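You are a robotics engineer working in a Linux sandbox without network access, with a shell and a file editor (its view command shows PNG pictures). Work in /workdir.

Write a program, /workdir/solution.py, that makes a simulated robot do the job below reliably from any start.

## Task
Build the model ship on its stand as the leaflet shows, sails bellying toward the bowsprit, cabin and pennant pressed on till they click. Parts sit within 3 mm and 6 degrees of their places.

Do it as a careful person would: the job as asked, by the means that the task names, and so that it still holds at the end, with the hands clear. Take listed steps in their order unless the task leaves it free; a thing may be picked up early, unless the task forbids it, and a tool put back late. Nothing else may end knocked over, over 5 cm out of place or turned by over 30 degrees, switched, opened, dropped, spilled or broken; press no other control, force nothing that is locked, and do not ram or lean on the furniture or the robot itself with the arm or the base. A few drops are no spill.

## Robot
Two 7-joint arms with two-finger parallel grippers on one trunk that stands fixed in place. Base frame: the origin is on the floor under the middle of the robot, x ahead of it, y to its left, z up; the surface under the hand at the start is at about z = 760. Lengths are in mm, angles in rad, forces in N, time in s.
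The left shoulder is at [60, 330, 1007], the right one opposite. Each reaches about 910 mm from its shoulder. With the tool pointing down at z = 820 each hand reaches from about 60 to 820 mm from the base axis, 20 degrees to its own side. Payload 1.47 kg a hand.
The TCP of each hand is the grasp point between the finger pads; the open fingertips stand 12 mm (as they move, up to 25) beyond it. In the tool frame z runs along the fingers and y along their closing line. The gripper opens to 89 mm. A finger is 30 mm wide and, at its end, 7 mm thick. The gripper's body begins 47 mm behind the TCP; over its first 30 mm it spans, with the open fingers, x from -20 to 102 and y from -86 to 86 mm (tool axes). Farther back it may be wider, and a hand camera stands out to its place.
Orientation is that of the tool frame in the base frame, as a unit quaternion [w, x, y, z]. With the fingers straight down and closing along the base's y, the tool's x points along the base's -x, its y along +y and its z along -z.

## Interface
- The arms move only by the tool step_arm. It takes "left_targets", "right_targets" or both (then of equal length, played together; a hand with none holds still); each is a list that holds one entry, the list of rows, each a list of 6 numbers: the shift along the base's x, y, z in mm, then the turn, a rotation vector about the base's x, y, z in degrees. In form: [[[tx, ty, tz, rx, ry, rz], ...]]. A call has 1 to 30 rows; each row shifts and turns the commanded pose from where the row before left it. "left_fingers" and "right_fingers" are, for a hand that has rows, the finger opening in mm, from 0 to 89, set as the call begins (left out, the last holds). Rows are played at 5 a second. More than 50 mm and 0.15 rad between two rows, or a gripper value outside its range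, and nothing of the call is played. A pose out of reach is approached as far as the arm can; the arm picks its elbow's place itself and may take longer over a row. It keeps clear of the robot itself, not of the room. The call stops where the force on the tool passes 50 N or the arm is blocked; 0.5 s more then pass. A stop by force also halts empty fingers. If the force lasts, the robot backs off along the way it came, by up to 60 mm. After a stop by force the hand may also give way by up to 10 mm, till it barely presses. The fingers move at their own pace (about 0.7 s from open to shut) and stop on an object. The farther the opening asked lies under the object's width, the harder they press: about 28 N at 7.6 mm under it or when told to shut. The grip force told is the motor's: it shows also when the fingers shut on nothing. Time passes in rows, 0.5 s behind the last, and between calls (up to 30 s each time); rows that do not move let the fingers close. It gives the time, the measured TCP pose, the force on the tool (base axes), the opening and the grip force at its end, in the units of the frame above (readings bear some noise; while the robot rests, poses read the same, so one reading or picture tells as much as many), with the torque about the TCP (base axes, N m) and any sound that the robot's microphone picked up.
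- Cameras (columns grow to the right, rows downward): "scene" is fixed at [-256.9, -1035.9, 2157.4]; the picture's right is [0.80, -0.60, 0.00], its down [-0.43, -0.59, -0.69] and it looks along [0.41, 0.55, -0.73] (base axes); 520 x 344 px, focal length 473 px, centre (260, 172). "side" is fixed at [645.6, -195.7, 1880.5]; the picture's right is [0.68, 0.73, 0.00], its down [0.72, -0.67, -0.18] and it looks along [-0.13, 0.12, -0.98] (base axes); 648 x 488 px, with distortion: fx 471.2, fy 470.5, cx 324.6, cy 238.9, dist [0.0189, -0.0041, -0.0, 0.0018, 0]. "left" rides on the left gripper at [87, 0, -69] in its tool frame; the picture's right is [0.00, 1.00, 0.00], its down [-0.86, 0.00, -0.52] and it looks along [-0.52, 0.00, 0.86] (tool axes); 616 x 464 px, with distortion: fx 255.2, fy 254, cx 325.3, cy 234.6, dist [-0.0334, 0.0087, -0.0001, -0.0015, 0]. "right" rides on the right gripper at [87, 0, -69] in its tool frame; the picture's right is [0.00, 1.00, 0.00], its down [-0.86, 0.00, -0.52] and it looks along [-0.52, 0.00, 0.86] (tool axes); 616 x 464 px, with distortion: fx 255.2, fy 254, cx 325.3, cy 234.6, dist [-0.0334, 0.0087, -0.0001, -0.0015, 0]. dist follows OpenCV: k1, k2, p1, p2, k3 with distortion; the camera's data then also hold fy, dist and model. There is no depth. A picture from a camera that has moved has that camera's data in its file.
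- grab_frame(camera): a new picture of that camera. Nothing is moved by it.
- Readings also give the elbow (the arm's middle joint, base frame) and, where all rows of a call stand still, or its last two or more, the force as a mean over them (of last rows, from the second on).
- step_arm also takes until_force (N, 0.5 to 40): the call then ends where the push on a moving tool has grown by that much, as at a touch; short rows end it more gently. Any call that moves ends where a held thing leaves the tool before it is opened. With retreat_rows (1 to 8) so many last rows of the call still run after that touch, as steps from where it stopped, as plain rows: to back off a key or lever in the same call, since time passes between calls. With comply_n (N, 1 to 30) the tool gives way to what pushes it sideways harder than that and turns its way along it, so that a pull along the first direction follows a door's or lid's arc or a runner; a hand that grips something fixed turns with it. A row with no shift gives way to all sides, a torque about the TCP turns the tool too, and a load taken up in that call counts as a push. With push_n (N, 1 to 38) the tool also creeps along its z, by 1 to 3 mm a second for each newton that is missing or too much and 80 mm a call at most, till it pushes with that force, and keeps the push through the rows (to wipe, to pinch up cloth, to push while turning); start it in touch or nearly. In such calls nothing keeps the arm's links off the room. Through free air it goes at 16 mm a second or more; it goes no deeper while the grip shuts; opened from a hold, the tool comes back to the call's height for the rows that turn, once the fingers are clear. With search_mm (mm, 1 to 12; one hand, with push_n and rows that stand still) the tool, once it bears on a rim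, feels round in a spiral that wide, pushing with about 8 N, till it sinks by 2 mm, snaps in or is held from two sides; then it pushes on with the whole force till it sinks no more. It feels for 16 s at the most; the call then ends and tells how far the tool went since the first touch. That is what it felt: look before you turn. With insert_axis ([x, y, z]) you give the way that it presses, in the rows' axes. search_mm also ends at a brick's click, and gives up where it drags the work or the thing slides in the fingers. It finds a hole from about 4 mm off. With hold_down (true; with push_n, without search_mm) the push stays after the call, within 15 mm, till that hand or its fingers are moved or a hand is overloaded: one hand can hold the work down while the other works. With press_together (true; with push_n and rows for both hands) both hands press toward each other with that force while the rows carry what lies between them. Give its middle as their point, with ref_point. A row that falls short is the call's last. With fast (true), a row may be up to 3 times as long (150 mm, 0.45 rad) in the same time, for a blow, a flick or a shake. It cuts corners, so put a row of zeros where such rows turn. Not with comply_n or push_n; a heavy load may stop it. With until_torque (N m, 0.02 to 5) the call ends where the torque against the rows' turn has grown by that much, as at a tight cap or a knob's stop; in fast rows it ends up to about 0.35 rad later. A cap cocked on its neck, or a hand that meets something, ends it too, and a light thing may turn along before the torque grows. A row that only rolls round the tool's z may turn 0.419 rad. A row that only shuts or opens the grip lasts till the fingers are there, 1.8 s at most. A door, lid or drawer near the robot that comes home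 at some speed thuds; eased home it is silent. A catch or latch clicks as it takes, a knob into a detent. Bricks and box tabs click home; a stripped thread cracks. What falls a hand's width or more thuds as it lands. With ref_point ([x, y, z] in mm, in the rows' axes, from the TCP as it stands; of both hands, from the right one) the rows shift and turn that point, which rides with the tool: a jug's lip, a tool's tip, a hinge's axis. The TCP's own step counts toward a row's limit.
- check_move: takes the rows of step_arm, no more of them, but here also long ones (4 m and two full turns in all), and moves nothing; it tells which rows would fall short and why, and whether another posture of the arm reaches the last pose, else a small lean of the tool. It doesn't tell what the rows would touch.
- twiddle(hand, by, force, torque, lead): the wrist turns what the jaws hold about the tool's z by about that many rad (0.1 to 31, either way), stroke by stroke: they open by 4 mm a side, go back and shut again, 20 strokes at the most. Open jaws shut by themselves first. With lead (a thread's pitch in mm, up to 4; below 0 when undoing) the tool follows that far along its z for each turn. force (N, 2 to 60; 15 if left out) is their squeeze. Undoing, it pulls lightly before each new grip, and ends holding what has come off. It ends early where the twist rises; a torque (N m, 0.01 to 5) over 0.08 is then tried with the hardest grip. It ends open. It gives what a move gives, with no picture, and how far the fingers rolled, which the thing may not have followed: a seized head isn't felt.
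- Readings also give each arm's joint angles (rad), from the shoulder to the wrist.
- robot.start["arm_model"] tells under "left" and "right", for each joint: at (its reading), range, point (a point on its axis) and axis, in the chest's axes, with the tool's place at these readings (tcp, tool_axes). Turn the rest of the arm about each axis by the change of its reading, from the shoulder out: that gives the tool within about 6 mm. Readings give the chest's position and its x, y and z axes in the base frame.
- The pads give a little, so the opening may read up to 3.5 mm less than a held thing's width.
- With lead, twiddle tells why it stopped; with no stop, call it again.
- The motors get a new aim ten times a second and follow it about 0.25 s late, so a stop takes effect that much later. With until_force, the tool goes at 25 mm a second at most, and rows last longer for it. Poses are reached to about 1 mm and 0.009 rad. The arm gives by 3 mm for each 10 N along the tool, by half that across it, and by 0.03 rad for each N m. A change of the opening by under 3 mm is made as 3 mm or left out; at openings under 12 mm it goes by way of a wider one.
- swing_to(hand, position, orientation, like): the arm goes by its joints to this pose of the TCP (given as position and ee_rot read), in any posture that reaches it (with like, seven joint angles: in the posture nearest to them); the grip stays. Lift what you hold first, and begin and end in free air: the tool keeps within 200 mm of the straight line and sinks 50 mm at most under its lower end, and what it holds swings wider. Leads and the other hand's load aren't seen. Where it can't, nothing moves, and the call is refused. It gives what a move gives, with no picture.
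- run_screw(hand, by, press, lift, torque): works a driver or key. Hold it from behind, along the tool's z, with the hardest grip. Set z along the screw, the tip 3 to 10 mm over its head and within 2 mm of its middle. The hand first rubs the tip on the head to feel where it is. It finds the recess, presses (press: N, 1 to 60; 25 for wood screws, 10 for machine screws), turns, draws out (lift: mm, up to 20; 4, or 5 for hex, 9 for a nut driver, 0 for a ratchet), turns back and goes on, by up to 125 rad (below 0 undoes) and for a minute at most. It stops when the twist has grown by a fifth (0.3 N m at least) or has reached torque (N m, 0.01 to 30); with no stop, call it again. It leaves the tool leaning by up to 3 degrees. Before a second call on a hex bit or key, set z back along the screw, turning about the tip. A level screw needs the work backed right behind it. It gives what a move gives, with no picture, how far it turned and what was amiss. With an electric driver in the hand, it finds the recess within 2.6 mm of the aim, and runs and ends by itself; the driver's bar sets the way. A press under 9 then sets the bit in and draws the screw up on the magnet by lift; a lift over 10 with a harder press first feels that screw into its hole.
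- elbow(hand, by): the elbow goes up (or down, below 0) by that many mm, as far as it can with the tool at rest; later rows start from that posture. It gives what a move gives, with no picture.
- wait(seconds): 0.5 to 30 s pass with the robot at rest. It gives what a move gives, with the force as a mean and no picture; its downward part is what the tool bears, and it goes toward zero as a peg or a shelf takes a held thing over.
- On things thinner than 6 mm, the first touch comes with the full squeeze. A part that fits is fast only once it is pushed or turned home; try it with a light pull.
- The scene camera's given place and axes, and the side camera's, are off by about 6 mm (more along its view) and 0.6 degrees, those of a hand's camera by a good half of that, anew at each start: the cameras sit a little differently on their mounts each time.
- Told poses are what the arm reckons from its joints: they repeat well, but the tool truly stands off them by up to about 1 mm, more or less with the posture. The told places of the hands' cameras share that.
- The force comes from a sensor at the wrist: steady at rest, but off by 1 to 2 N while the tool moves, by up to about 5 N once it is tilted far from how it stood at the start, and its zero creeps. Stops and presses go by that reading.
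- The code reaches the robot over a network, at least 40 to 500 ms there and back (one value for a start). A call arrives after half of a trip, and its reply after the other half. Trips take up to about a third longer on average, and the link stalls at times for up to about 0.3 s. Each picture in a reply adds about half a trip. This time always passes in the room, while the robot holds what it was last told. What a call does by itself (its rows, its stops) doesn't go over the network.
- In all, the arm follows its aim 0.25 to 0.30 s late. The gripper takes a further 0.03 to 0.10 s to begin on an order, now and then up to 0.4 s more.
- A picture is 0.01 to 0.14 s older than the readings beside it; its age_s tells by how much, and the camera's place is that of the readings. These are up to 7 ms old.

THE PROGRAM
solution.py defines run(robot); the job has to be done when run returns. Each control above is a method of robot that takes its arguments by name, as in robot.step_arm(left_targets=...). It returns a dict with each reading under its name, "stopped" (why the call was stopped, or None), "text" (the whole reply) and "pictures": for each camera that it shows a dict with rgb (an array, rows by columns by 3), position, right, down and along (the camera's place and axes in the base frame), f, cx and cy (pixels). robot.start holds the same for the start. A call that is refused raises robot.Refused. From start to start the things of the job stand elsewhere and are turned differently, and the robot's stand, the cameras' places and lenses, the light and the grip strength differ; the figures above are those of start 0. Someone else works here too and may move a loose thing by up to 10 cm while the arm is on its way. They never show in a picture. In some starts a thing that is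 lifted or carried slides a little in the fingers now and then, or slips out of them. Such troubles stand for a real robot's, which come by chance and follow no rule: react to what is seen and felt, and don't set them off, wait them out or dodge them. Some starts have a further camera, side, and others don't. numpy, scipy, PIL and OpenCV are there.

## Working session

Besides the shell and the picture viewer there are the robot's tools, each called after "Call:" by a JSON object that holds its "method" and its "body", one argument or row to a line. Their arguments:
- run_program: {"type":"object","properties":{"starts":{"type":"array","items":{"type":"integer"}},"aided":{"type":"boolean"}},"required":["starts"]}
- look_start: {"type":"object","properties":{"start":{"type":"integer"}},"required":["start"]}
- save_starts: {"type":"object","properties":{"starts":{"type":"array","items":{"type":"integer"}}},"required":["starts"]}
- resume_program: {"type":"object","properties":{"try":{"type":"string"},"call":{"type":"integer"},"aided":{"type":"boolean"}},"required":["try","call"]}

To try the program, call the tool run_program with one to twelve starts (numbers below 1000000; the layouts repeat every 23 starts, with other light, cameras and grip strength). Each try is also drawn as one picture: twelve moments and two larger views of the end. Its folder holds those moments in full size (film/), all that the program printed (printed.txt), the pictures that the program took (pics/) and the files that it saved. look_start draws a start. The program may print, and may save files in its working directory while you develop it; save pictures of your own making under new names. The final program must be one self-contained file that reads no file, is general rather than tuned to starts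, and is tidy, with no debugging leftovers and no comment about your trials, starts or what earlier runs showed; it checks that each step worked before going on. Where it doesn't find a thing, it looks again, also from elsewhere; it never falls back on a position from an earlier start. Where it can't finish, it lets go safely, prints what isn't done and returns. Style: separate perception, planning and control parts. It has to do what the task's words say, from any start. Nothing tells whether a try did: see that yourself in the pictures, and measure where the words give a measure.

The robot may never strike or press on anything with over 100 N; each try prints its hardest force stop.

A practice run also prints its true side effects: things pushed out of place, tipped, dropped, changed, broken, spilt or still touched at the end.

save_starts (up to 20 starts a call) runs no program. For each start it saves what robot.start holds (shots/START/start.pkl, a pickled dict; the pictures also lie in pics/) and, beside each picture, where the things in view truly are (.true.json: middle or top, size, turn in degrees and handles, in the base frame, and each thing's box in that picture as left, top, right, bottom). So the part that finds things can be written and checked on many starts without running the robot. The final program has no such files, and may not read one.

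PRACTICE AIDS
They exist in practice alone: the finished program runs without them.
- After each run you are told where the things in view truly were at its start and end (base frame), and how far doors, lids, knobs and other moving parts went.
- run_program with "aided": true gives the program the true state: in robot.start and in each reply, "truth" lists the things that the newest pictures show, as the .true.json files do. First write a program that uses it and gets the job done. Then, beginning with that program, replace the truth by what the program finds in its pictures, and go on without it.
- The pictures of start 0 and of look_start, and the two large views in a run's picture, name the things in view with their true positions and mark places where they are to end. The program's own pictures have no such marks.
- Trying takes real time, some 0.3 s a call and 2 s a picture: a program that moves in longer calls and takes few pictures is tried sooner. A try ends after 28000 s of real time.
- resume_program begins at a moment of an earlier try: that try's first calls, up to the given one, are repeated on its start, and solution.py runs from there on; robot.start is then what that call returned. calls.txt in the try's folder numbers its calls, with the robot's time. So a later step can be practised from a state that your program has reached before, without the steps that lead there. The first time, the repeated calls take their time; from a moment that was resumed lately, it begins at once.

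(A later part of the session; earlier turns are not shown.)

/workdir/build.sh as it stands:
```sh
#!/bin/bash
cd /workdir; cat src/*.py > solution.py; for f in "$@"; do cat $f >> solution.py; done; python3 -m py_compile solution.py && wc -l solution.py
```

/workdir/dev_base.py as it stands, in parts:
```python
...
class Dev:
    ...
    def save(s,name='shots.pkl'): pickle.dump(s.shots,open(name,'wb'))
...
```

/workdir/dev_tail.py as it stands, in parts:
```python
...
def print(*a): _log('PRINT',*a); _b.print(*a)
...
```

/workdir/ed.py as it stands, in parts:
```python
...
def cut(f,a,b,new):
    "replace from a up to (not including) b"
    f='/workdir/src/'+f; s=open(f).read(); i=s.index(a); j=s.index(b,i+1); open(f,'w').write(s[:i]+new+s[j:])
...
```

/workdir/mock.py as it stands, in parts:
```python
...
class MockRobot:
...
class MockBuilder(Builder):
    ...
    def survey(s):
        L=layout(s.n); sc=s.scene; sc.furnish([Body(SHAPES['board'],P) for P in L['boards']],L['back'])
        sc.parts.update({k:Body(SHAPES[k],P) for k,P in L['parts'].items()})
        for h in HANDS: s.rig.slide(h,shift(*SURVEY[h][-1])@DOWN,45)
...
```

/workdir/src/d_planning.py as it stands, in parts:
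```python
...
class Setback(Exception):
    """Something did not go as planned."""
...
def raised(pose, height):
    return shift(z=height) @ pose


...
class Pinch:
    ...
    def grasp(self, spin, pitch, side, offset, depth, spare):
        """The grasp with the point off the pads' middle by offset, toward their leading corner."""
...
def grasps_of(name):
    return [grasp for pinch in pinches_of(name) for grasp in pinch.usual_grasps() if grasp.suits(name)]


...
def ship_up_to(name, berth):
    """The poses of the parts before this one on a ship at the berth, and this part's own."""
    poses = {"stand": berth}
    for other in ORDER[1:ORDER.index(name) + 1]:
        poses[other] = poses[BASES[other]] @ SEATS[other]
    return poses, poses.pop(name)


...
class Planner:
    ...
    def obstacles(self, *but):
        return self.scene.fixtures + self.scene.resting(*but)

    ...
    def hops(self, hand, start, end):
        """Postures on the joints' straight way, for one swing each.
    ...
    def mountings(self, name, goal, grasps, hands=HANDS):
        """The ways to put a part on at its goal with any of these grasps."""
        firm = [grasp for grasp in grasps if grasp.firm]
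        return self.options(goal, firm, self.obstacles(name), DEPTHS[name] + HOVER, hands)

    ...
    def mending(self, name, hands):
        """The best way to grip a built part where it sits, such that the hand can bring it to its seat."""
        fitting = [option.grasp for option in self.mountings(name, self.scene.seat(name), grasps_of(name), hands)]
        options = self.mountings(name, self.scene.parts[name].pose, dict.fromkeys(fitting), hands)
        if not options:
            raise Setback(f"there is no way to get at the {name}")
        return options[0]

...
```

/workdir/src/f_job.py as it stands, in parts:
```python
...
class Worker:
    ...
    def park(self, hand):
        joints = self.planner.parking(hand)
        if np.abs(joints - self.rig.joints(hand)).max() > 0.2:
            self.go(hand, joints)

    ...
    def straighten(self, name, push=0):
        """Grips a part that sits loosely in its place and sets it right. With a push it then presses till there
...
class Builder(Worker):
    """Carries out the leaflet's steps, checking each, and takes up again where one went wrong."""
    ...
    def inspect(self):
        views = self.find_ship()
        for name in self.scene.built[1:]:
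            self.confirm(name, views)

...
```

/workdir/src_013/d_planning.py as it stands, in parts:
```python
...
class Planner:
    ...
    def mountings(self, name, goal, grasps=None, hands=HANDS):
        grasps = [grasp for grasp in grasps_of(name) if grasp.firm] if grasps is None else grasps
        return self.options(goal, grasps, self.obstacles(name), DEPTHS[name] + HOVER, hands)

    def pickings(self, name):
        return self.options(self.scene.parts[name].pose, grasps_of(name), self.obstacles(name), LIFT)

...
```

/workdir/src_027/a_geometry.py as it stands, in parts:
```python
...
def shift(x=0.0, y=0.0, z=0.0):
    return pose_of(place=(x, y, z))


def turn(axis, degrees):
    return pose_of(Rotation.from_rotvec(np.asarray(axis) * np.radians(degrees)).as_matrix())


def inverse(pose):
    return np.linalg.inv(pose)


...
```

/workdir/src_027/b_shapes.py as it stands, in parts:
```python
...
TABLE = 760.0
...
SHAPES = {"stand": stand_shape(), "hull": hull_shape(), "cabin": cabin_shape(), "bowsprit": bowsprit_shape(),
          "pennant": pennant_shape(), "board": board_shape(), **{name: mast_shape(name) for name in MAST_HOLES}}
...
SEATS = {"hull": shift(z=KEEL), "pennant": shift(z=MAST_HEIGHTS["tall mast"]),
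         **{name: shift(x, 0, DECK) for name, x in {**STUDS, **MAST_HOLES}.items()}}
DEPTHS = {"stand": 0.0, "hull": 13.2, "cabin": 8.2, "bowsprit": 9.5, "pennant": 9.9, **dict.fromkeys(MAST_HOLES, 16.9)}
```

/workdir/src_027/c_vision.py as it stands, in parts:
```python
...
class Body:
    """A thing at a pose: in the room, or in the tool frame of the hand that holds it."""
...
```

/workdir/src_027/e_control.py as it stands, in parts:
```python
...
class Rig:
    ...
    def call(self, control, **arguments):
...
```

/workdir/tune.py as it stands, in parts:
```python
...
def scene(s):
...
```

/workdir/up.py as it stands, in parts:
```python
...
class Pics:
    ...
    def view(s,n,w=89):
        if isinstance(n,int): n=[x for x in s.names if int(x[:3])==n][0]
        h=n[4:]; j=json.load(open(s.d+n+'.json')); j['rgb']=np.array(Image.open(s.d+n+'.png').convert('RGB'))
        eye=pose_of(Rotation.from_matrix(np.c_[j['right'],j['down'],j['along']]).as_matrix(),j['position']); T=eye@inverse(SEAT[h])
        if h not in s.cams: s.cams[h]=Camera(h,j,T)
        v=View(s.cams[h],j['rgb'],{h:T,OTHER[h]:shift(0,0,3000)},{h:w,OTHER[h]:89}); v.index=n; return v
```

```bash
cd /workdir && export OMP_NUM_THREADS=1 OPENBLAS_NUM_THREADS=1 && cat > t55.py <<'EOF'
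from up import *
import mock
rob=mock.MockRobot(105); b=Builder(rob); P=Pics('027',105); sc=b.scene; sc.survey(P.survey); sc.parts={}
q0=np.array([0.237, 0.48, 0.131, 1.546, 1.11, 1.225, -0.49]); q1=np.array([0.267, 0.394, 0.061, 1.293, 0.394, 1.602, 1.335])
berth=shift(540,92,TABLE)@turn(Z,-90); poses,seat=ship_up_to('tall mast',berth)
for n,p in poses.items(): sc.parts[n]=Body(SHAPES[n],p)
sc.parts['tall mast']=Body(SHAPES['tall mast'],inverse(P.view(412).tools['left'])@raised(seat,DEPTHS['tall mast']+8),'left')
rob.w['left']=16; rob.q['right']=np.array([-0.468, -0.211, -0.106, 1.827, -0.023, 1.531, 0.998]); b.rig.call('wait',seconds=1)
t=time.time(); print([round(float((q[6]-q0[6])/(q1[6]-q0[6])),2) for q in b.planner.hops('left',q0,q1)],time.time()-t)
EOF
python3 t55.py; grep -n "INSPECT" runs/026_start31/log.txt
cat > hook.py <<'EOF'
def _hook(b):
    b.inspect()
    seat=SEATS['bowsprit']; SEATS['bowsprit']=seat@turn(Z,5)
    h=b.straighten('bowsprit'); SEATS['bowsprit']=seat; b.scene.parts['bowsprit'].pose=b.scene.seat('bowsprit'); b.park(h)
    r=b.rig.robot.grab_frame(camera='scene'); print([(t['name'],t['yaw']) for t in r['truth'] if t['name'] in('bowsprit','ship hull')])
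EOF
C=$(grep "INSPECT" runs/026_start31/log.txt | tail -1 | awk '{print $1}'); python3 mkres.py 026 31 $C hook.py; echo $C
```

```text
[0.25, 0.5, 0.75, 1.0] 0.12317657470703125
580:609  1221 INSPECT
2832 solution.py
inspect
609
```

Call:
{"method": "resume_program", "body": {
  "try": "026_start31",
  "call": 609,
  "aided": true
}}

```text
start 31: the program ran to its end; ended at 1264 s after 15 calls; force stops 0; side effects: none; picture: runs/034_start31/film.png
truly, at the start (base frame, mm): ship stand middle [625.0, -74.0, 784.0], turned 34.0 degrees; ship hull middle [675.0, 260.0, 796.0], turned -90.0 degrees; short mast middle [723.0, -274.0, 778.0], turned 165.0 degrees; tall mast middle [505.0, -260.0, 777.0], turned 85.0 degrees; middle mast middle [685.0, -376.0, 784.0], turned 111.0 degrees; bowsprit middle [510.0, 116.0, 799.0], turned -10.0 degrees; stern cabin middle [579.0, 351.0, 782.0], turned -173.0 degrees; pennant cap middle [544.0, 203.0, 789.0], turned 26.0 degrees; ship parts board middle [615.0, -355.0, 774.0], turned -90.0 degrees; ship parts board middle [615.0, 255.0, 771.0], turned -90.0 degrees
truly, at the end (base frame, mm): ship stand middle [637.0, -30.0, 784.0], turned -90.0 degrees; ship hull middle [637.0, -29.0, 823.0], turned -91.0 degrees; short mast middle [634.0, 11.0, 888.0], turned -92.0 degrees; tall mast middle [633.0, -39.0, 928.0], turned -90.0 degrees; middle mast middle [632.0, -88.0, 905.0], turned -92.0 degrees; bowsprit middle [635.0, -146.0, 870.0], turned -91.0 degrees; stern cabin middle [638.0, 65.0, 853.0], turned -91.0 degrees; pennant cap middle [637.0, -41.0, 1043.0], turned -91.0 degrees; leaflet middle [880.0, -70.0, 893.0], turned -90.0 degrees; side plate middle [580.0, 690.0, 770.0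], turned -90.0 degrees
b.survey=lambda: _hook(b); b.build()
                     ~~~~~^^^
  File "solution.py", line 2831, in _hook
    h=b.straighten('bowsprit'); SEATS['bowsprit']=seat; b.scene.parts['bowsprit'].pose=b.scene.seat('bowsprit'); b.park(h)
  File "solution.py", line 2796, in g
    try: return f(self,*a,**k)
                ~^^^^^^^^^^^^^
  File "solution.py", line 2436, in straighten
    option = self.planner.mending(name, self.free_hands())
  File "solution.py", line 1811, in mending
    raise Setback(f"there is no way to get at the {name}")
<run_path>.Setback: there is no way to get at the bowsprit
```

```bash
cd /workdir; d=$(ls -d runs/03*_start31 | tail -1); echo $d; grep -v "^ *[0-9]* *[0-9]* *\. swing" $d/log.txt | cut -c1-190 | grep -v "review_mast" | head -150
```

```text
runs/034_start31
609     0 INSPECT
609     0  FIND_SHIP
609     0   LOOK_AT  290 3
624  1263   FIT1 locate_ship v[0,1,2] True q0 0.68 best 0.73/314 n15 stand [-1.8  0.9 -0.8  0.1  0.2  0.2] 3s
624  1263  FIT2 measure v[0,1,2]  q0.77/447 hull [ 0.2  0.4  0.3  0.4 -0.5  0.3] stand [ 0.2 -0.   0.1 -0.  -0.  -0.1] 
624  1263  JUDGE hull True off seat [-0.5  0.1  0.3  0.5  0.5  0.4]
624  1263  FIT3 measure v[0,1,2]  q0.49/127 cabin [ 0.8  0.1 -1.  -0.4 -0.9  0.4] stand [-0.2  0.1  0.1  0.   0.   0.1] 
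624  1263  JUDGE cabin True off seat [-0.   1.  -1.1  0.9 -0.4  0.4]
624  1263  FIT4 measure v[0,1,2]  q0.58/170 bowsprit [-0.   0.  -0.1  0.1  0.5 -0.4] stand [-0.  -0.1  0.  -0.  -0.   0. ] 
624  1263  JUDGE bowsprit True off seat [-0.1 -0.1 -0.2 -0.5  0.1 -0.5]
624  1263  FIT5 measure v[0,1,2]  q0.79/841 tall mast [ 0.4  0.1 -0.3  0.  -0.1 -0.1] stand [ 0.  -0.1 -0.1  0.  -0.   0.1] 
624  1263  JUDGE tall mast True off seat [-0.2  0.3 -1.2 -0.2 -0.1  0.4]
624  1263  FIT6 measure v[0,1,2]  q0.73/318 short mast [ 0.3  0.2 -0.3  0.1 -0.1 -1.9] stand [-0.  0.  0. -0. -0.  0.] 
624  1263  JUDGE short mast True off seat [-0.1  0.4 -1.1 -0.2 -0.3 -1.4]
624  1263  FIT7 measure v[0,1,2]  q0.80/761 middle mast [ 0.   0.2 -0.   0.2 -0.  -0.8] stand [-0. -0.  0. -0.  0.  0.] 
624  1263  JUDGE middle mast True off seat [ 0.5  0.2 -1.2 -0.2 -0.2 -1.1]
624  1263  FIT8 measure v[0,1,2]  q0.64/169 q0.78/850 pennant [ 0.   0.   0.2  0.  -0.1  0.5] tall mast [ 0.  -0.  -0.   0.   0.  -0.1] stand [-0.   0.1  0.   0.  -0.   0. ] 
624  1263  JUDGE pennant True off seat [ 0.1  0.   0.4  0.6 -0.1  0.8]
624  1263 STRAIGHTEN bowsprit
624  1263  RAISED there is no way to get at the bowsprit ['straighten', 'mending']
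624  1263 Traceback (most recent call last):
  File "solution.py", line 2807, in run
    try: _run(robot)
         ~~~~^^^^^^^
  File "solution.py", line 2826, in _run
    b.survey=lambda: _hook(b); b.build()
                               ~~~~~~~^^
  File "solution.py", line 2706, in build
    self.survey()
    ~~~~~~~~~~~^^
  File "solution.py", line 2826, in <lambda>
    b.survey=lambda: _hook(b); b.build()
                     ~~~~~^^^
  File "solution.py", line 2831, in _hook
    h=b.straighten('bowsprit'); SEATS['bowsprit']=seat; b.scene.parts['bowsprit'].pose=b.scene.seat('bowsprit'); b.park(h)
  File "solution.py", line 2796, in g
    try: return f(self,*a,**k)
                ~^^^^^^^^^^^^^
  File "solution.py", line 2436, in straighten
    option = self.planner.mending(name, self.free_hands())
  File "solution.py", line 1811, in mending
    raise Setback(f"there is no way to get at the {name}")
<run_path>.Setback: there is no way to get at the bowsprit

624  1263 cpu 16 MB 289
```

```bash
cd /workdir && cat > e20.py <<'EOF'
from ed import *
cut(P,'''        fitting = [option.grasp for option in self.mountings(name, self.scene.seat(name)''','''        if not options:
            raise Setback(f"there is no way to get at''','''        grasps = [grasp for grasp in grasps_of(name) if grasp.firm]
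        for pose in (self.scene.seat(name), self.scene.parts[name].pose):
            options = self.options(pose, grasps, self.obstacles(name), 3, hands)
            grasps = list(dict.fromkeys(option.grasp for option in options))
''')
EOF
python3 e20.py && grep -n "def mending" -A11 src/d_planning.py && python3 mkres.py 026 31 609 hook.py
```

```text
548:    def mending(self, name, hands):
549-        """The best way to grip a built part where it sits, such that the hand can bring it to its seat."""
550-        grasps = [grasp for grasp in grasps_of(name) if grasp.firm]
551-        for pose in (self.scene.seat(name), self.scene.parts[name].pose):
552-            options = self.options(pose, grasps, self.obstacles(name), 3, hands)
553-            grasps = list(dict.fromkeys(option.grasp for option in options))
554-        if not options:
555-            raise Setback(f"there is no way to get at the {name}")
556-        return options[0]
557-
558-    def pressing(self, hand, point):
559-        """The best way for a hand to press on a point, well clear of the other arm."""
2834 solution.py
inspect
```

Call:
{"method": "resume_program", "body": {
  "try": "026_start31",
  "call": 609,
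  "aided": true
}}

```text
start 31: the program ran to its end; ended at 1474 s after 113 calls; force stops 0; side effects: none; picture: runs/035_start31/film.png
truly, at the start (base frame, mm): ship stand middle [625.0, -74.0, 784.0], turned 34.0 degrees; ship hull middle [675.0, 260.0, 796.0], turned -90.0 degrees; short mast middle [723.0, -274.0, 778.0], turned 165.0 degrees; tall mast middle [505.0, -260.0, 777.0], turned 85.0 degrees; middle mast middle [685.0, -376.0, 784.0], turned 111.0 degrees; bowsprit middle [510.0, 116.0, 799.0], turned -10.0 degrees; stern cabin middle [579.0, 351.0, 782.0], turned -173.0 degrees; pennant cap middle [544.0, 203.0, 789.0], turned 26.0 degrees; ship parts board middle [615.0, -355.0, 774.0], turned -90.0 degrees; ship parts board middle [615.0, 255.0, 771.0], turned -90.0 degrees
truly, at the end (base frame, mm): ship stand middle [637.0, -30.0, 784.0], turned -90.0 degrees; ship hull middle [637.0, -29.0, 823.0], turned -90.0 degrees; short mast middle [633.0, 11.0, 888.0], turned -92.0 degrees; tall mast middle [633.0, -39.0, 928.0], turned -90.0 degrees; middle mast middle [632.0, -88.0, 905.0], turned -91.0 degrees; bowsprit middle [636.0, -146.0, 870.0], turned -91.0 degrees; stern cabin middle [637.0, 65.0, 853.0], turned -90.0 degrees; pennant cap middle [637.0, -41.0, 1043.0], turned -91.0 degrees; side plate middle [580.0, 690.0, 770.0], turned -90.0 degrees
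[('ship hull', -91.0), ('bowsprit', -86.0)]
The ship is built.
```

```bash
cd /workdir; d=$(ls -d runs/03*_start31 | tail -1); echo $d; grep -v "^ *[0-9]* *[0-9]* *\. swing" $d/log.txt | cut -c1-170 | grep -v "review_mast\|measure" | grep -v "JUDGE \(hull\|cabin\|short\|pennant\|tall\)" | head -150
```

```text
runs/035_start31
609     0 INSPECT
609     0  FIND_SHIP
609     0   LOOK_AT  290 3
624  1264   FIT1 locate_ship v[0,1,2] True q0 0.70 best 0.74/316 n15 stand [-1.3  0.7 -0.6  0.1  0.1  0.1] 3s
624  1264  JUDGE bowsprit True off seat [ 0.  -0.1 -0.1 -0.6 -0.1 -0.6]
624  1264  JUDGE middle mast True off seat [ 0.5  0.4 -1.2 -0.1 -0.2 -1.2]
624  1264 STRAIGHTEN bowsprit
625  1280  . step_ R [ 633.7  -44.6 1112.5] F [-0.7 -1.   1.6] w 32.0 {'right_fingers': 31.7}   
625  1280  path right 3s
630  1291  . step_ R [ 634.2 -157.   926.5] F [-0.4 -1.8  2.1] w 32.0    
631  1292  . step_ R [ 634.5 -157.8  926.7] F [-0.3 -1.9  2.4] w 88.8 {'right_fingers': 89.0}   
632  1294  . step_ R [ 594.8 -156.2  926.4] F [-0.1 -1.8  2.1] w 88.8    
635  1297  . step_ R [ 675.  -158.2  926.8] F [-0.3 -1.8  2. ] w 88.8    
638  1300  . step_ R [ 634.9 -157.   926.3] F [-0.1 -2.   2.2] w 88.8    
640  1301  FIT9 locate_ship v[3,4,5] True q0 0.59 best 0.59/13 n1 stand [ 0.4 -0.7  0.   0.1 -0.1 -0.1] 2s
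640  1301  JUDGE bowsprit True off seat [ 1.3 -0.7  0.1 -0.5 -0.2 -5.8]
641  1307  . step_ R [ 635.3 -157.2  926.5] F [-0.2 -2.   1.9] w 31.6 {'right_fingers': 31.7}   
642  1308  . step_ R [ 635.3 -157.2  926.5] F [-0.3 -1.8  2. ] w 31.6    
643  1314  . step_ R [ 634.9 -124.3  870.1] F [ 0.  -1.7  2.1] w 31.6 {'until_force': 4.0}   
644  1316  . step_ R [ 634.7 -124.3  870. ] F [-0.1 -1.8  1.9] w 18.0 {'right_fingers': 0.0}   
645  1318  . step_ R [ 635.5 -124.5  871. ] F [-0.5 -1.7  1.9] w 18.0 {'until_force': 6.0}   
646  1319  . step_ R [ 636.1 -124.5  870.1] F [-0.1 -1.6  2.4] w 18.0 {'until_force': 3.0}  5 (right hand): TOUCH; the commanded pose now lies on t 
647  1320  . step_ R [ 636.  -124.5  870.1] F [-0.5 -1.5  2.3] w 18.0    
648  1322  . step_ R [ 636.  -124.5  870.1] F [-0.4 -1.5  1.9] w 31.6 {'right_fingers': 31.7}   
649  1324  . step_ R [ 637.4 -157.4  926.1] F [-0.3 -1.9  1.7] w 31.6    
650  1325 . step_ R [ 635.9 -157.8  945.1] F [-0.4 -1.9  1.8] w 31.6    
653  1330 PRINT [('ship hull', -91.0), ('bowsprit', -86.0)]
653  1330 INSPECT
653  1330  FIND_SHIP
653  1330   LOOK_AT  290 3
654  1333    . step_ R [ 400.1 -480.1 1059.8] F [-0.6 -1.3  1.4] w 88.8 {'right_fingers': 89.0}   
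669  1357   FIT11 locate_ship v[6,7,8] True q0 0.75 best 0.75/352 n1 stand [-1.  -0.9 -0.2 -0.3  0.2  0.2] 2s
669  1357  JUDGE bowsprit True off seat [ 0.2 -0.4 -0.5 -0.7 -0.2  4.2]
669  1357  JUDGE middle mast True off seat [ 0.4  0.1 -1.2 -0.3 -0.2 -1.2]
669  1357 STRAIGHTEN bowsprit
670  1373  . step_ R [ 633.8  -44.2 1112.4] F [-0.6 -1.4  1.6] w 31.2 {'right_fingers': 31.7}   
670  1373  path right 2s
675  1384  . step_ R [ 638.  -157.6  927.1] F [-0.2 -1.7  2.4] w 31.2    
676  1386  . step_ R [ 638.  -157.7  927.2] F [-0.3 -1.4  2. ] w 88.8 {'right_fingers': 89.0}   
677  1387  . step_ R [ 597.6 -159.6  925.9] F [-0.6 -1.4  1.7] w 88.8    
680  1391  . step_ R [ 678.1 -154.3  927.2] F [-0.1 -1.6  2.1] w 88.8    
683  1394  . step_ R [ 637.9 -157.4  926.2] F [-0.2 -1.7  2.1] w 88.8    
685  1395  FIT19 locate_ship v[9,10,11] True q0 0.68 best 0.68/18 n1 stand [ 0.6 -0.6 -0.1  0.1  0.  -0.1] 3s
685  1395  JUDGE bowsprit True off seat [ 1.5 -0.2  0.  -0.5 -0.3  4.6]
686  1402  . step_ R [ 638.  -157.3  926.5] F [-0.2 -1.8  2.2] w 31.6 {'right_fingers': 31.7}   
687  1403  . step_ R [ 638.8 -156.9  926.6] F [-0.4 -2.   2.1] w 31.6    
688  1409  . step_ R [ 636.  -124.9  869.3] F [-0.4 -1.8  2. ] w 31.6 {'until_force': 4.0}   
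689  1410  . step_ R [ 635.8 -125.1  869.5] F [-0.1 -2.1  2. ] w 18.0 {'right_fingers': 0.0}   
690  1412  . step_ R [ 635.5 -124.9  870.4] F [-0.6 -1.7  2. ] w 18.0 {'until_force': 6.0}   
691  1414  . step_ R [ 635.8 -124.9  869.1] F [-0.5 -1.6  2.5] w 18.0 {'until_force': 3.0}  5 (right hand): TOUCH; the commanded pose now lies on t 
692  1415  . step_ R [ 635.8 -124.9  869.1] F [-0.5 -2.1  2.3] w 18.0    
693  1416  . step_ R [ 634.8 -125.4  869.1] F [-0.2 -1.8  1.9] w 31.6 {'right_fingers': 31.7}   
694  1418  . step_ R [ 634.  -158.8  924.9] F [-0.3 -1.5  1.7] w 31.6    
695  1420 . step_ R [ 634.  -158.5  924.8] F [-0.1 -1.6  1.8] w 88.8 {'right_fingers': 89.0}   
696  1421 . step_ R [ 593.8 -158.2  924.9] F [-0.2 -1.5  1.8] w 88.8    
699  1425 . step_ R [ 674.1 -158.7  925.1] F [-0.4 -2.   2. ] w 88.8    
702  1428 . step_ R [ 633.9 -158.2  924.7] F [-0.4 -1.8  2. ] w 88.8    
704  1429 FIT21 locate_ship v[12,13,14] True q0 0.56 best 0.56/15 n1 stand [-0.3 -1.7 -0.2 -0.3  0.1  0. ] 3s
704  1429 JUDGE bowsprit True off seat [ 0.2 -0.2 -0.2 -0.3 -0.1 -0.2]
704  1429 INSPECT
704  1429  FIND_SHIP
704  1429   LOOK_AT  290 3
718  1455   FIT23 locate_ship v[15,16,17] True q0 0.75 best 0.75/357 n1 stand [-0.2  0.7 -0.2 -0.1 -0.1  0. ] 2s
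718  1455  JUDGE bowsprit True off seat [-0.1 -0.1 -0.6  0.1 -0.3 -0.2]
718  1455  JUDGE middle mast True off seat [ 0.4  0.4 -1.2 -0.3 -0.2 -1.1]
718  1455 FINISH
721  1474  PRINT The ship is built.
721  1474 cpu 67 MB 325
```

```bash
cd /workdir && grep -h "locate_ship" runs/02[0-6]_start*/log.txt | grep -o "best [0-9.]*/[0-9]*" | awk -F/ '{print $2}' | sort -n | head -30 | tr '\n' ' '; echo; grep -h "locate_ship" runs/02[0-6]_start*/log.txt | wc -l; grep -n "def agreement" -A8 src/c_vision*.py
```

```text
0 0 0 0 4 17 19 22 22 23 44 44 47 70 73 85 86 93 98 99 99 101 102 103 107 115 117 119 133 136 
317
src/c_vision.py:197:    def agreement(self):
src/c_vision.py-198-        """For each border point, from 0 to 1: whether the picture shows it where the model has it."""
src/c_vision.py-199-        return np.minimum(2 * self.trust, 1) * np.exp(-(self.misses()[0] / 1.5) ** 2)
src/c_vision.py-200-
src/c_vision.py-201-
src/c_vision.py-202-def leverage(points, pull, frame, pivot=(0, 0, 0)):
src/c_vision.py-203-    """How the misses change with a motion in a frame, about a pivot of that frame."""
src/c_vision.py-204-    return np.c_[pull @ frame[:3, :3], np.cross(points - carry(frame, pivot), pull) @ frame[:3, :3]]
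src/c_vision.py-205-
--
src/c_vision.py:287:def agreement(outlines):
src/c_vision.py-288-    """The share of the outlines' points that the pictures bear out, and how many there are."""
src/c_vision.py-289-    points = np.concatenate([outline.agreement() for outline in outlines] + [[]])
src/c_vision.py-290-    return points.sum() / (len(points) + 5), len(points)
src/c_vision.py-291-
src/c_vision.py-292-
src/c_vision.py-293-def outlines_of(body, outlines):
src/c_vision.py-294-    return [outline for outline in outlines if outline.body is body]
src/c_vision.py-295-
```

```bash
cd /workdir && for f in runs/02[0-6]_start*/log.txt; do awk -v f=$f '/[A-Z_]{5,} / && !/FIT|JUDGE|\. /{last=$0} /locate_ship/{match($0,/best [0-9.]*\/[0-9]*/); s=substr($0,RSTART,RLENGTH); split(s,a,"/"); if(a[2]+0<75) print f, substr(last,1,60), "|", substr($0,1,150)}' $f; done
```

```text
runs/020_start27/log.txt 494   962   REFUSED swing_to was refused: it found no way th | 505   974   FIT81 locate_ship v[95,96] True q0 0.64 best 0.64/19 n1 stand [-0.9 -0.3  0.7  0.1 -0.1  0.1] 8s
runs/020_start27/log.txt 614  1187  RELEASE pennant | 627  1201  FIT99 locate_ship v[116,117,118] True q0 0.62 best 0.62/73 n1 stand [ 0.3  0.2 -0.4 -0.  -0.1 -0. ] 
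runs/020_start29/log.txt 496   794 PUT_ON middle mast | 562   936   FIT81 locate_ship v[101,102,103] True q0 0.42 best 0.42/4 n1 stand [ 1.8 -1.1 -0.5  0.2 -0.2 -0.2] 
runs/020_start30/log.txt 464   826   REFUSED swing_to was refused: it found no way th | 476   841   FIT71 locate_ship v[90,91] True q0 0.67 best 0.67/23 n1 stand [ 0.7 -2.8 -0.7 -0.2 -0.1 -0.4] 
runs/023_start28/log.txt 438   846   REFUSED swing_to was refused: it found no way th | 448   860   FIT71 locate_ship v[85,86] True q0 0.65 best 0.65/17 n1 stand [-1.1 -1.  -0.6 -0.3  0.2 -0. ] 
runs/023_start37/log.txt 485   886   REFUSED swing_to was refused: it found no way th | 499   903   FIT79 locate_ship v[93,94] True q0 0.71 best 0.71/22 n1 stand [-0.5 -0.4 -0.4 -0.   0.1  0.1] 3s
runs/023_start45/log.txt 387   758 PUT_ON middle mast | 447   892   FIT70 locate_ship v[86,87,88] True q0 0.00 best 0.00/0 n1 stand [-1.8 -2.2  1.4 -0.2  0.2  0.1] 
runs/023_start45/log.txt 570  1169  STRAIGHTEN pennant 18 | 606  1285  FIT99 locate_ship v[114] True q0 0.72 best 0.72/44 n1 stand [-2.2 -1.9 -0.4 -0.4  0.2  0.4] 
runs/025_start40/log.txt 556  1082 PUT_ON middle mast | 620  1228   FIT41 locate_ship v[62,63,64] True q0 0.00 best 0.00/0 n1 stand [ 0.7 -2.7  0.3 -0.  -0.1  0.1] 3s
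runs/026_start32/log.txt 454   794 PUT_ON middle mast | 513   909   FIT78 locate_ship v[96,97,98] True q0 0.00 best 0.00/0 n1 stand [ 0.1 -0.7  1.1  0.3  0.1  0.1] 3s
runs/026_start33/log.txt 414   859 PUT_ON middle mast | 472   993   FIT79 locate_ship v[89,90] True q0 0.76 best 0.76/22 n1 stand [ 0.1 -0.2 -0.2  0.1  0.2  0.2] 2s
runs/026_start35/log.txt 452   836 PUT_ON middle mast | 512   962   FIT81 locate_ship v[100,101,102] True q0 0.00 best 0.00/0 n1 stand [ 0.6 -0.8  0.4  0.2 -0.2  0.1] 3s
runs/026_start41/log.txt 686  1488   REFUSED swing_to was refused: it found no way th | 702  1523   FIT93 locate_ship v[126,127] True q0 0.80 best 0.80/70 n1 stand [ 1.2 -1.4  0.8  0.2  0.   0.2] 
runs/026_start41/log.txt 718  1554 PUT_ON pennant | 753  1624   FIT102 locate_ship v[135,136,137] True q0 0.50 best 0.50/44 n1 stand [-0.6 -0.5 -1.  -0.3 -0.   0.2] 4s
runs/026_start41/log.txt 761  1649  RELEASE pennant | 774  1664  FIT107 locate_ship v[139,140,141] True q0 0.48 best 0.48/47 n1 stand [-0.7  0.1 -0.5 -0.   0.2  0.2] 6s
```

```bash
cd /workdir && cat > sheet.py <<'EOF'
"sheet.py RUN START first last [step]: contact sheet of a run's pictures (by position in the list)"
import sys,glob
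from PIL import Image, ImageDraw
d=f'runs/{sys.argv[1]}_start{sys.argv[2]}/pics/'; names=sorted(f for f in glob.glob(d+'*.png') if '/000_' not in f); print(len(names))
a=[int(x) for x in sys.argv[3:]]; names=names[a[0]:a[1] or None:a[2] if len(a)>2 else 1]
W,H,C=370,278,5
im=Image.new('RGB',(W*C,H*((len(names)+C-1)//C)))
for i,n in enumerate(names):
    p=Image.open(n).convert('RGB').rotate(180).resize((W,H),Image.LANCZOS); ImageDraw.Draw(p).text((5,5),n.split('/')[-1],fill=(255,0,255)); im.paste(p,((i%C)*W,(i//C)*H))
im.save('v/a.png')
EOF
python3 sheet.py 027 101 -30 0
```

```text
120
```

View /workdir/v/a.png

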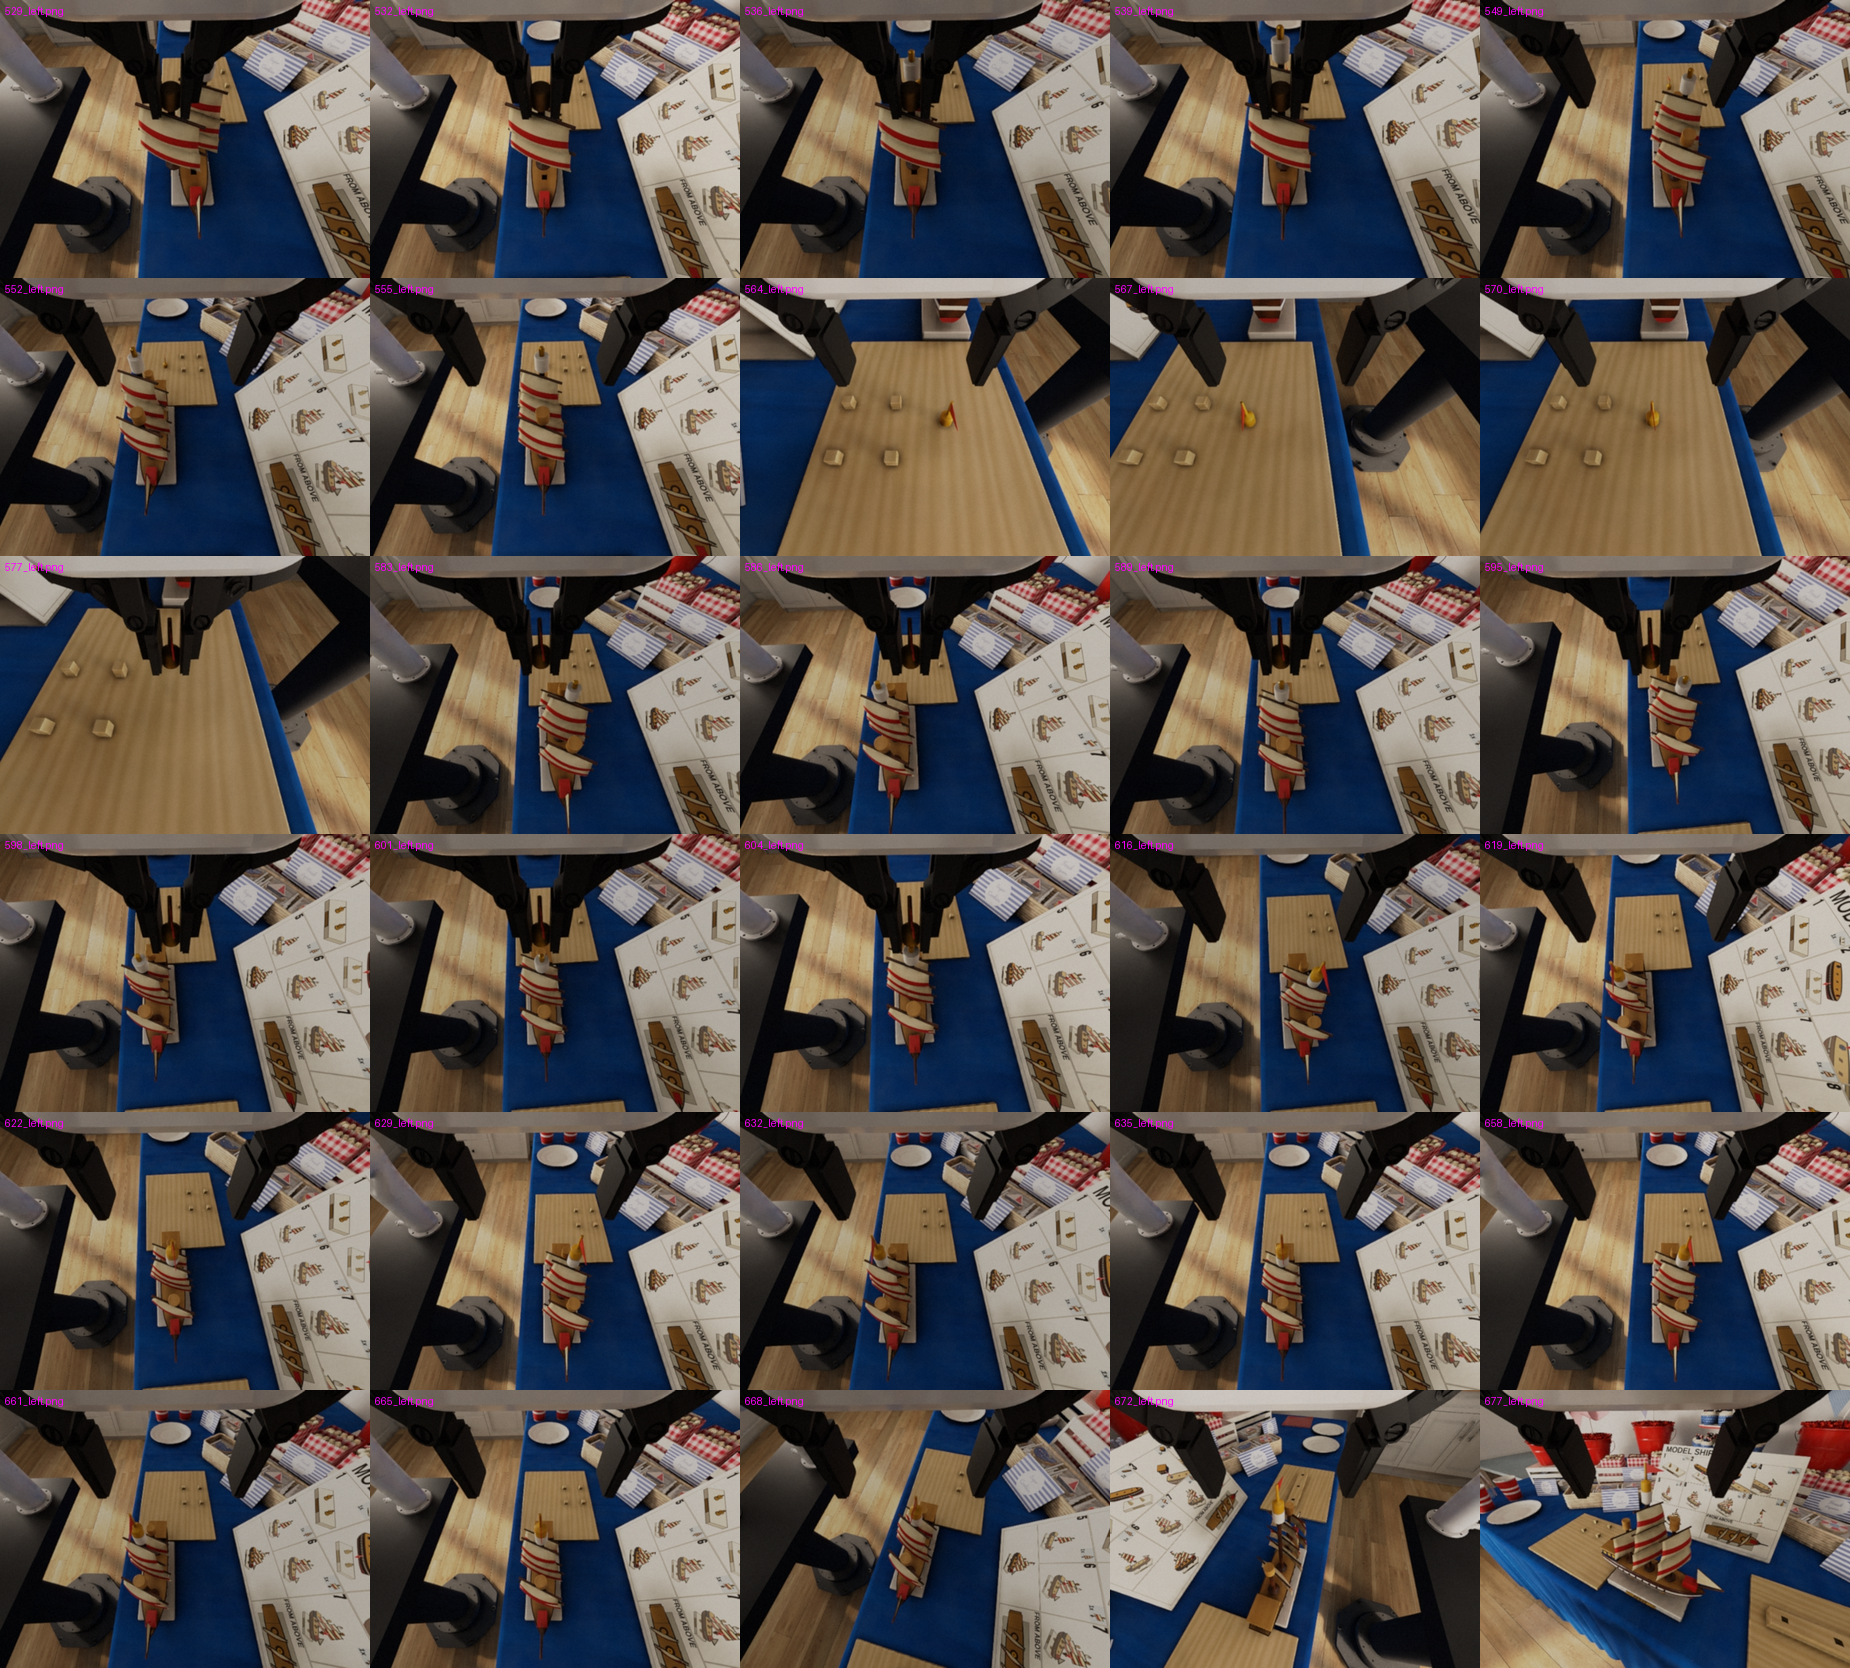

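```bash
cd /workdir && ./build.sh && awk 'length>120' solution.py | wc -l && cp solution.py sol_036.py && rm -rf src_036 && cp -r src src_036
```

```text
2724 solution.py
0
```

Call:
{"method": "run_program", "body": {
  "starts": [106,107,108,109,110,111]
}}

```text
start 106: the program ran to its end; ended at 1074 s after 653 calls; force stops 0; side effects: none; picture: runs/036_start106/film.png
truly, at the start (base frame, mm): ship stand middle [648.0, 9.0, 784.0], turned -13.0 degrees; ship hull middle [725.0, 310.0, 796.0], turned -90.0 degrees; short mast middle [719.0, -143.0, 777.0], turned -74.0 degrees; tall mast middle [632.0, -411.0, 779.0], turned -160.0 degrees; middle mast middle [739.0, -349.0, 779.0], turned -1.0 degrees; bowsprit middle [616.0, 169.0, 799.0], turned -67.0 degrees; stern cabin middle [547.0, 166.0, 782.0], turned 77.0 degrees; pennant cap middle [571.0, 295.0, 789.0], turned -42.0 degrees; ship parts board middle [659.0, -290.0, 774.0], turned -85.0 degrees
truly, at the end (base frame, mm): ship stand middle [588.0, -23.0, 784.0], turned -90.0 degrees; ship hull middle [587.0, -22.0, 823.0], turned -90.0 degrees; short mast middle [583.0, 18.0, 888.0], turned -90.0 degrees; tall mast middle [584.0, -32.0, 928.0], turned -90.0 degrees; middle mast middle [584.0, -80.0, 905.0], turned -90.0 degrees; bowsprit middle [588.0, -140.0, 870.0], turned -90.0 degrees; stern cabin middle [587.0, 72.0, 853.0], turned 91.0 degrees; pennant cap middle [588.0, -34.0, 1043.0], turned -90.0 degrees; ship parts board middle [659.0, -289.0, 774.0], turned -85.0 degrees
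The ship is built.

start 107: the program ran to its end; ended at 1436 s after 879 calls; force stops 0; side effects: none; picture: runs/036_start107/film.png
truly, at the start (base frame, mm): ship stand middle [700.0, -75.0, 784.0], turned -82.0 degrees; ship hull middle [708.0, 228.0, 796.0], turned -90.0 degrees; short mast middle [760.0, -279.0, 778.0], turned -156.0 degrees; tall mast middle [678.0, -566.0, 777.0], turned -176.0 degrees; middle mast middle [562.0, -288.0, 779.0], turned 55.0 degrees; bowsprit middle [543.0, 88.0, 799.0], turned -161.0 degrees; stern cabin middle [589.0, 277.0, 782.0], turned 105.0 degrees; pennant cap middle [547.0, 198.0, 789.0], turned -90.0 degrees; ship parts board middle [648.0, 223.0, 771.0], turned -90.0 degrees; ship parts board middle [663.0, -411.0, 774.0], turned -90.0 degrees
truly, at the end (base frame, mm): ship stand middle [630.0, -63.0, 784.0], turned -90.0 degrees; ship hull middle [630.0, -62.0, 823.0], turned -90.0 degrees; short mast middle [626.0, -21.0, 888.0], turned -91.0 degrees; tall mast middle [626.0, -72.0, 928.0], turned -90.0 degrees; middle mast middle [626.0, -120.0, 905.0], turned -91.0 degrees; bowsprit middle [629.0, -179.0, 870.0], turned -91.0 degrees; stern cabin middle [630.0, 32.0, 853.0], turned 90.0 degrees; pennant cap middle [630.0, -74.0, 1043.0], turned -91.0 degrees; side plate middle [630.0, 640.0, 770.0], turned -90.0 degrees
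Setback: stopped (right hand): the held thing left the tool; the commanded pose is now the measured one.
Setback: stopped (right hand): the held thing left the tool; the commanded pose is now the measured one.
The ship is built.

start 108: the program ran to its end; ended at 1734 s after 944 calls; force stops 0; side effects: none; picture: runs/036_start108/film.png
truly, at the start (base frame, mm): ship stand middle [577.0, 34.0, 784.0], turned -151.0 degrees; ship hull middle [625.0, 360.0, 796.0], turned -90.0 degrees; short mast middle [509.0, -204.0, 779.0], turned 121.0 degrees; tall mast middle [701.0, -357.0, 775.0], turned 122.0 degrees; middle mast middle [482.0, -338.0, 779.0], turned 172.0 degrees; bowsprit middle [461.0, 283.0, 799.0], turned 57.0 degrees; stern cabin middle [472.0, 520.0, 780.0], turned -123.0 degrees; pennant cap middle [417.0, 349.0, 777.0], turned -88.0 degrees; ship parts board middle [566.0, -241.0, 774.0], turned -91.0 degrees; ship parts board middle [565.0, 355.0, 771.0], turned -90.0 degrees
truly, at the end (base frame, mm): ship stand middle [586.0, 57.0, 784.0], turned -90.0 degrees; ship hull middle [586.0, 56.0, 823.0], turned -90.0 degrees; short mast middle [582.0, 97.0, 888.0], turned -90.0 degrees; tall mast middle [582.0, 46.0, 928.0], turned -89.0 degrees; middle mast middle [583.0, -2.0, 905.0], turned -90.0 degrees; bowsprit middle [587.0, -61.0, 870.0], turned -90.0 degrees; stern cabin middle [585.0, 150.0, 853.0], turned 91.0 degrees; pennant cap middle [586.0, 44.0, 1043.0], turned -90.0 degrees; ship parts board middle [565.0, 355.0, 771.0], turned -90.0 degrees; side plate middle [530.0, -690.0, 770.0], turned -90.0 degrees; ship parts board middle [566.0, -241.0, 774.0], turned -91.0 degrees; wrapped whale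 biscuit middle [748.0, 597.0, 813.0], turned -54.0 degrees; side plate middle [530.0, 790.0, 770.0], turned -90.0 degrees
Setback: the pennant is nowhere to be seen.
The ship is built.

start 109: the program ran to its end; ended at 1087 s after 647 calls; force stops 0; side effects: none; picture: runs/036_start109/film.png
truly, at the start (base frame, mm): ship stand middle [620.0, -110.0, 784.0], turned 125.0 degrees; ship hull middle [665.0, 210.0, 796.0], turned -92.0 degrees; short mast middle [515.0, -261.0, 779.0], turned -120.0 degrees; tall mast middle [625.0, -568.0, 777.0], turned -173.0 degrees; middle mast middle [487.0, -368.0, 772.0], turned 60.0 degrees; bowsprit middle [539.0, 220.0, 799.0], turned -89.0 degrees; stern cabin middle [520.0, 114.0, 782.0], turned 29.0 degrees; pennant cap middle [639.0, 17.0, 765.0], turned -1.0 degrees; ship parts board middle [605.0, 207.0, 771.0], turned -92.0 degrees; ship parts board middle [615.0, -405.0, 774.0], turned -90.0 degrees
truly, at the end (base frame, mm): ship stand middle [548.0, -58.0, 784.0], turned -90.0 degrees; ship hull middle [548.0, -57.0, 823.0], turned -89.0 degrees; short mast middle [544.0, -16.0, 888.0], turned -90.0 degrees; tall mast middle [545.0, -67.0, 928.0], turned -89.0 degrees; middle mast middle [545.0, -116.0, 905.0], turned -90.0 degrees; bowsprit middle [549.0, -174.0, 870.0], turned -90.0 degrees; stern cabin middle [547.0, 37.0, 853.0], turned 91.0 degrees; pennant cap middle [549.0, -69.0, 1043.0], turned -89.0 degrees; ship parts board middle [615.0, -405.0, 774.0], turned -90.0 degrees; side plate middle [580.0, 640.0, 770.0], turned -90.0 degrees
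Setback: the fingers did not get hold of the pennant.
The ship is built.

start 110: the program ran to its end; ended at 3494 s after 1537 calls; force stops 0; side effects: none; picture: runs/036_start110/film.png
truly, at the start (base frame, mm): ship stand middle [645.0, 26.0, 784.0], turned 170.0 degrees; ship hull middle [725.0, 260.0, 796.0], turned -90.0 degrees; short mast middle [615.0, -218.0, 778.0], turned 74.0 degrees; tall mast middle [554.0, -335.0, 777.0], turned 54.0 degrees; middle mast middle [746.0, -351.0, 780.0], turned -70.0 degrees; bowsprit middle [605.0, 138.0, 799.0], turned 64.0 degrees; stern cabin middle [640.0, 352.0, 782.0], turned 64.0 degrees; pennant cap middle [585.0, 253.0, 789.0], turned -110.0 degrees; ship parts board middle [665.0, -355.0, 774.0], turned -90.0 degrees; ship parts board middle [665.0, 255.0, 771.0], turned -90.0 degrees
truly, at the end (base frame, mm): ship stand middle [668.0, -12.0, 784.0], turned -90.0 degrees; ship hull middle [668.0, -12.0, 823.0], turned -90.0 degrees; short mast middle [664.0, 28.0, 888.0], turned -90.0 degrees; tall mast middle [664.0, -22.0, 928.0], turned -90.0 degrees; middle mast middle [664.0, -70.0, 905.0], turned -90.0 degrees; bowsprit middle [669.0, -129.0, 870.0], turned -89.0 degrees; stern cabin middle [668.0, 82.0, 853.0], turned -90.0 degrees; pennant cap middle [667.0, -25.0, 1044.0], turned -93.0 degrees; side plate middle [630.0, 690.0, 770.0], turned -90.0 degrees
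Setback: stopped in row 6 (left hand): the held thing left the tool; the commanded pose is now the measured one.
Setback: stopped (left hand): the held thing left the tool; the commanded pose is now the measured one.
Setback: the tall mast does not sit in its place.
Setback: there is no way to move the pennant.
Setback: there is no way to move the pennant.
Setback: there is no way to move the pennant.
Setback: there is no way to move the pennant.
Setback: there is no way to move the pennant.
Setback: there is no way to move the pennant.
Setback: there is no way to move the pennant.
Setback: there is no way to move the pennant.
Setback: there is no way to move the pennant.
Setback: there is no way to move the pennant.
Setback: there is no way to move the pennant.
Setback: there is no way to move the pennant.
Setback: there is no way to move the pennant.
Setback: there is no way to move the pennant.
Setback: there is no way to move the pennant.
Setback: there is no way to move the pennant.
Setback: there is no way to move the pennant.
Setback: there is no way to move the pennant.
Setback: there is no way to move the pennant.
Setback: there is no way to move the pennant.
Setback: there is no way to move the pennant.
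Setback: there is no way to move the pennant.
Not done: the pennant is not fitted.

start 111: the program ran to its end; ended at 1122 s after 654 calls; force stops 0; side effects: none; picture: runs/036_start111/film.png
truly, at the start (base frame, mm): ship stand middle [659.0, -18.0, 784.0], turned -177.0 degrees; ship hull middle [699.0, 348.0, 796.0], turned -89.0 degrees; short mast middle [596.0, -147.0, 781.0], turned 66.0 degrees; tall mast middle [743.0, -242.0, 779.0], turned -4.0 degrees; middle mast middle [588.0, -263.0, 779.0], turned 14.0 degrees; bowsprit middle [556.0, 200.0, 799.0], turned 127.0 degrees; stern cabin middle [537.0, 461.0, 782.0], turned -96.0 degrees; pennant cap middle [547.0, 346.0, 789.0], turned -73.0 degrees; ship parts board middle [666.0, -264.0, 774.0], turned -86.0 degrees; ship parts board middle [639.0, 342.0, 771.0], turned -89.0 degrees
truly, at the end (base frame, mm): ship stand middle [638.0, 49.0, 784.0], turned -90.0 degrees; ship hull middle [638.0, 49.0, 823.0], turned -90.0 degrees; short mast middle [634.0, 90.0, 888.0], turned -90.0 degrees; tall mast middle [635.0, 40.0, 928.0], turned -90.0 degrees; middle mast middle [634.0, -9.0, 905.0], turned -91.0 degrees; bowsprit middle [638.0, -68.0, 870.0], turned -90.0 degrees; stern cabin middle [639.0, 143.0, 853.0], turned -91.0 degrees; pennant cap middle [639.0, 37.0, 1043.0], turned -89.0 degrees
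The ship is built.
```

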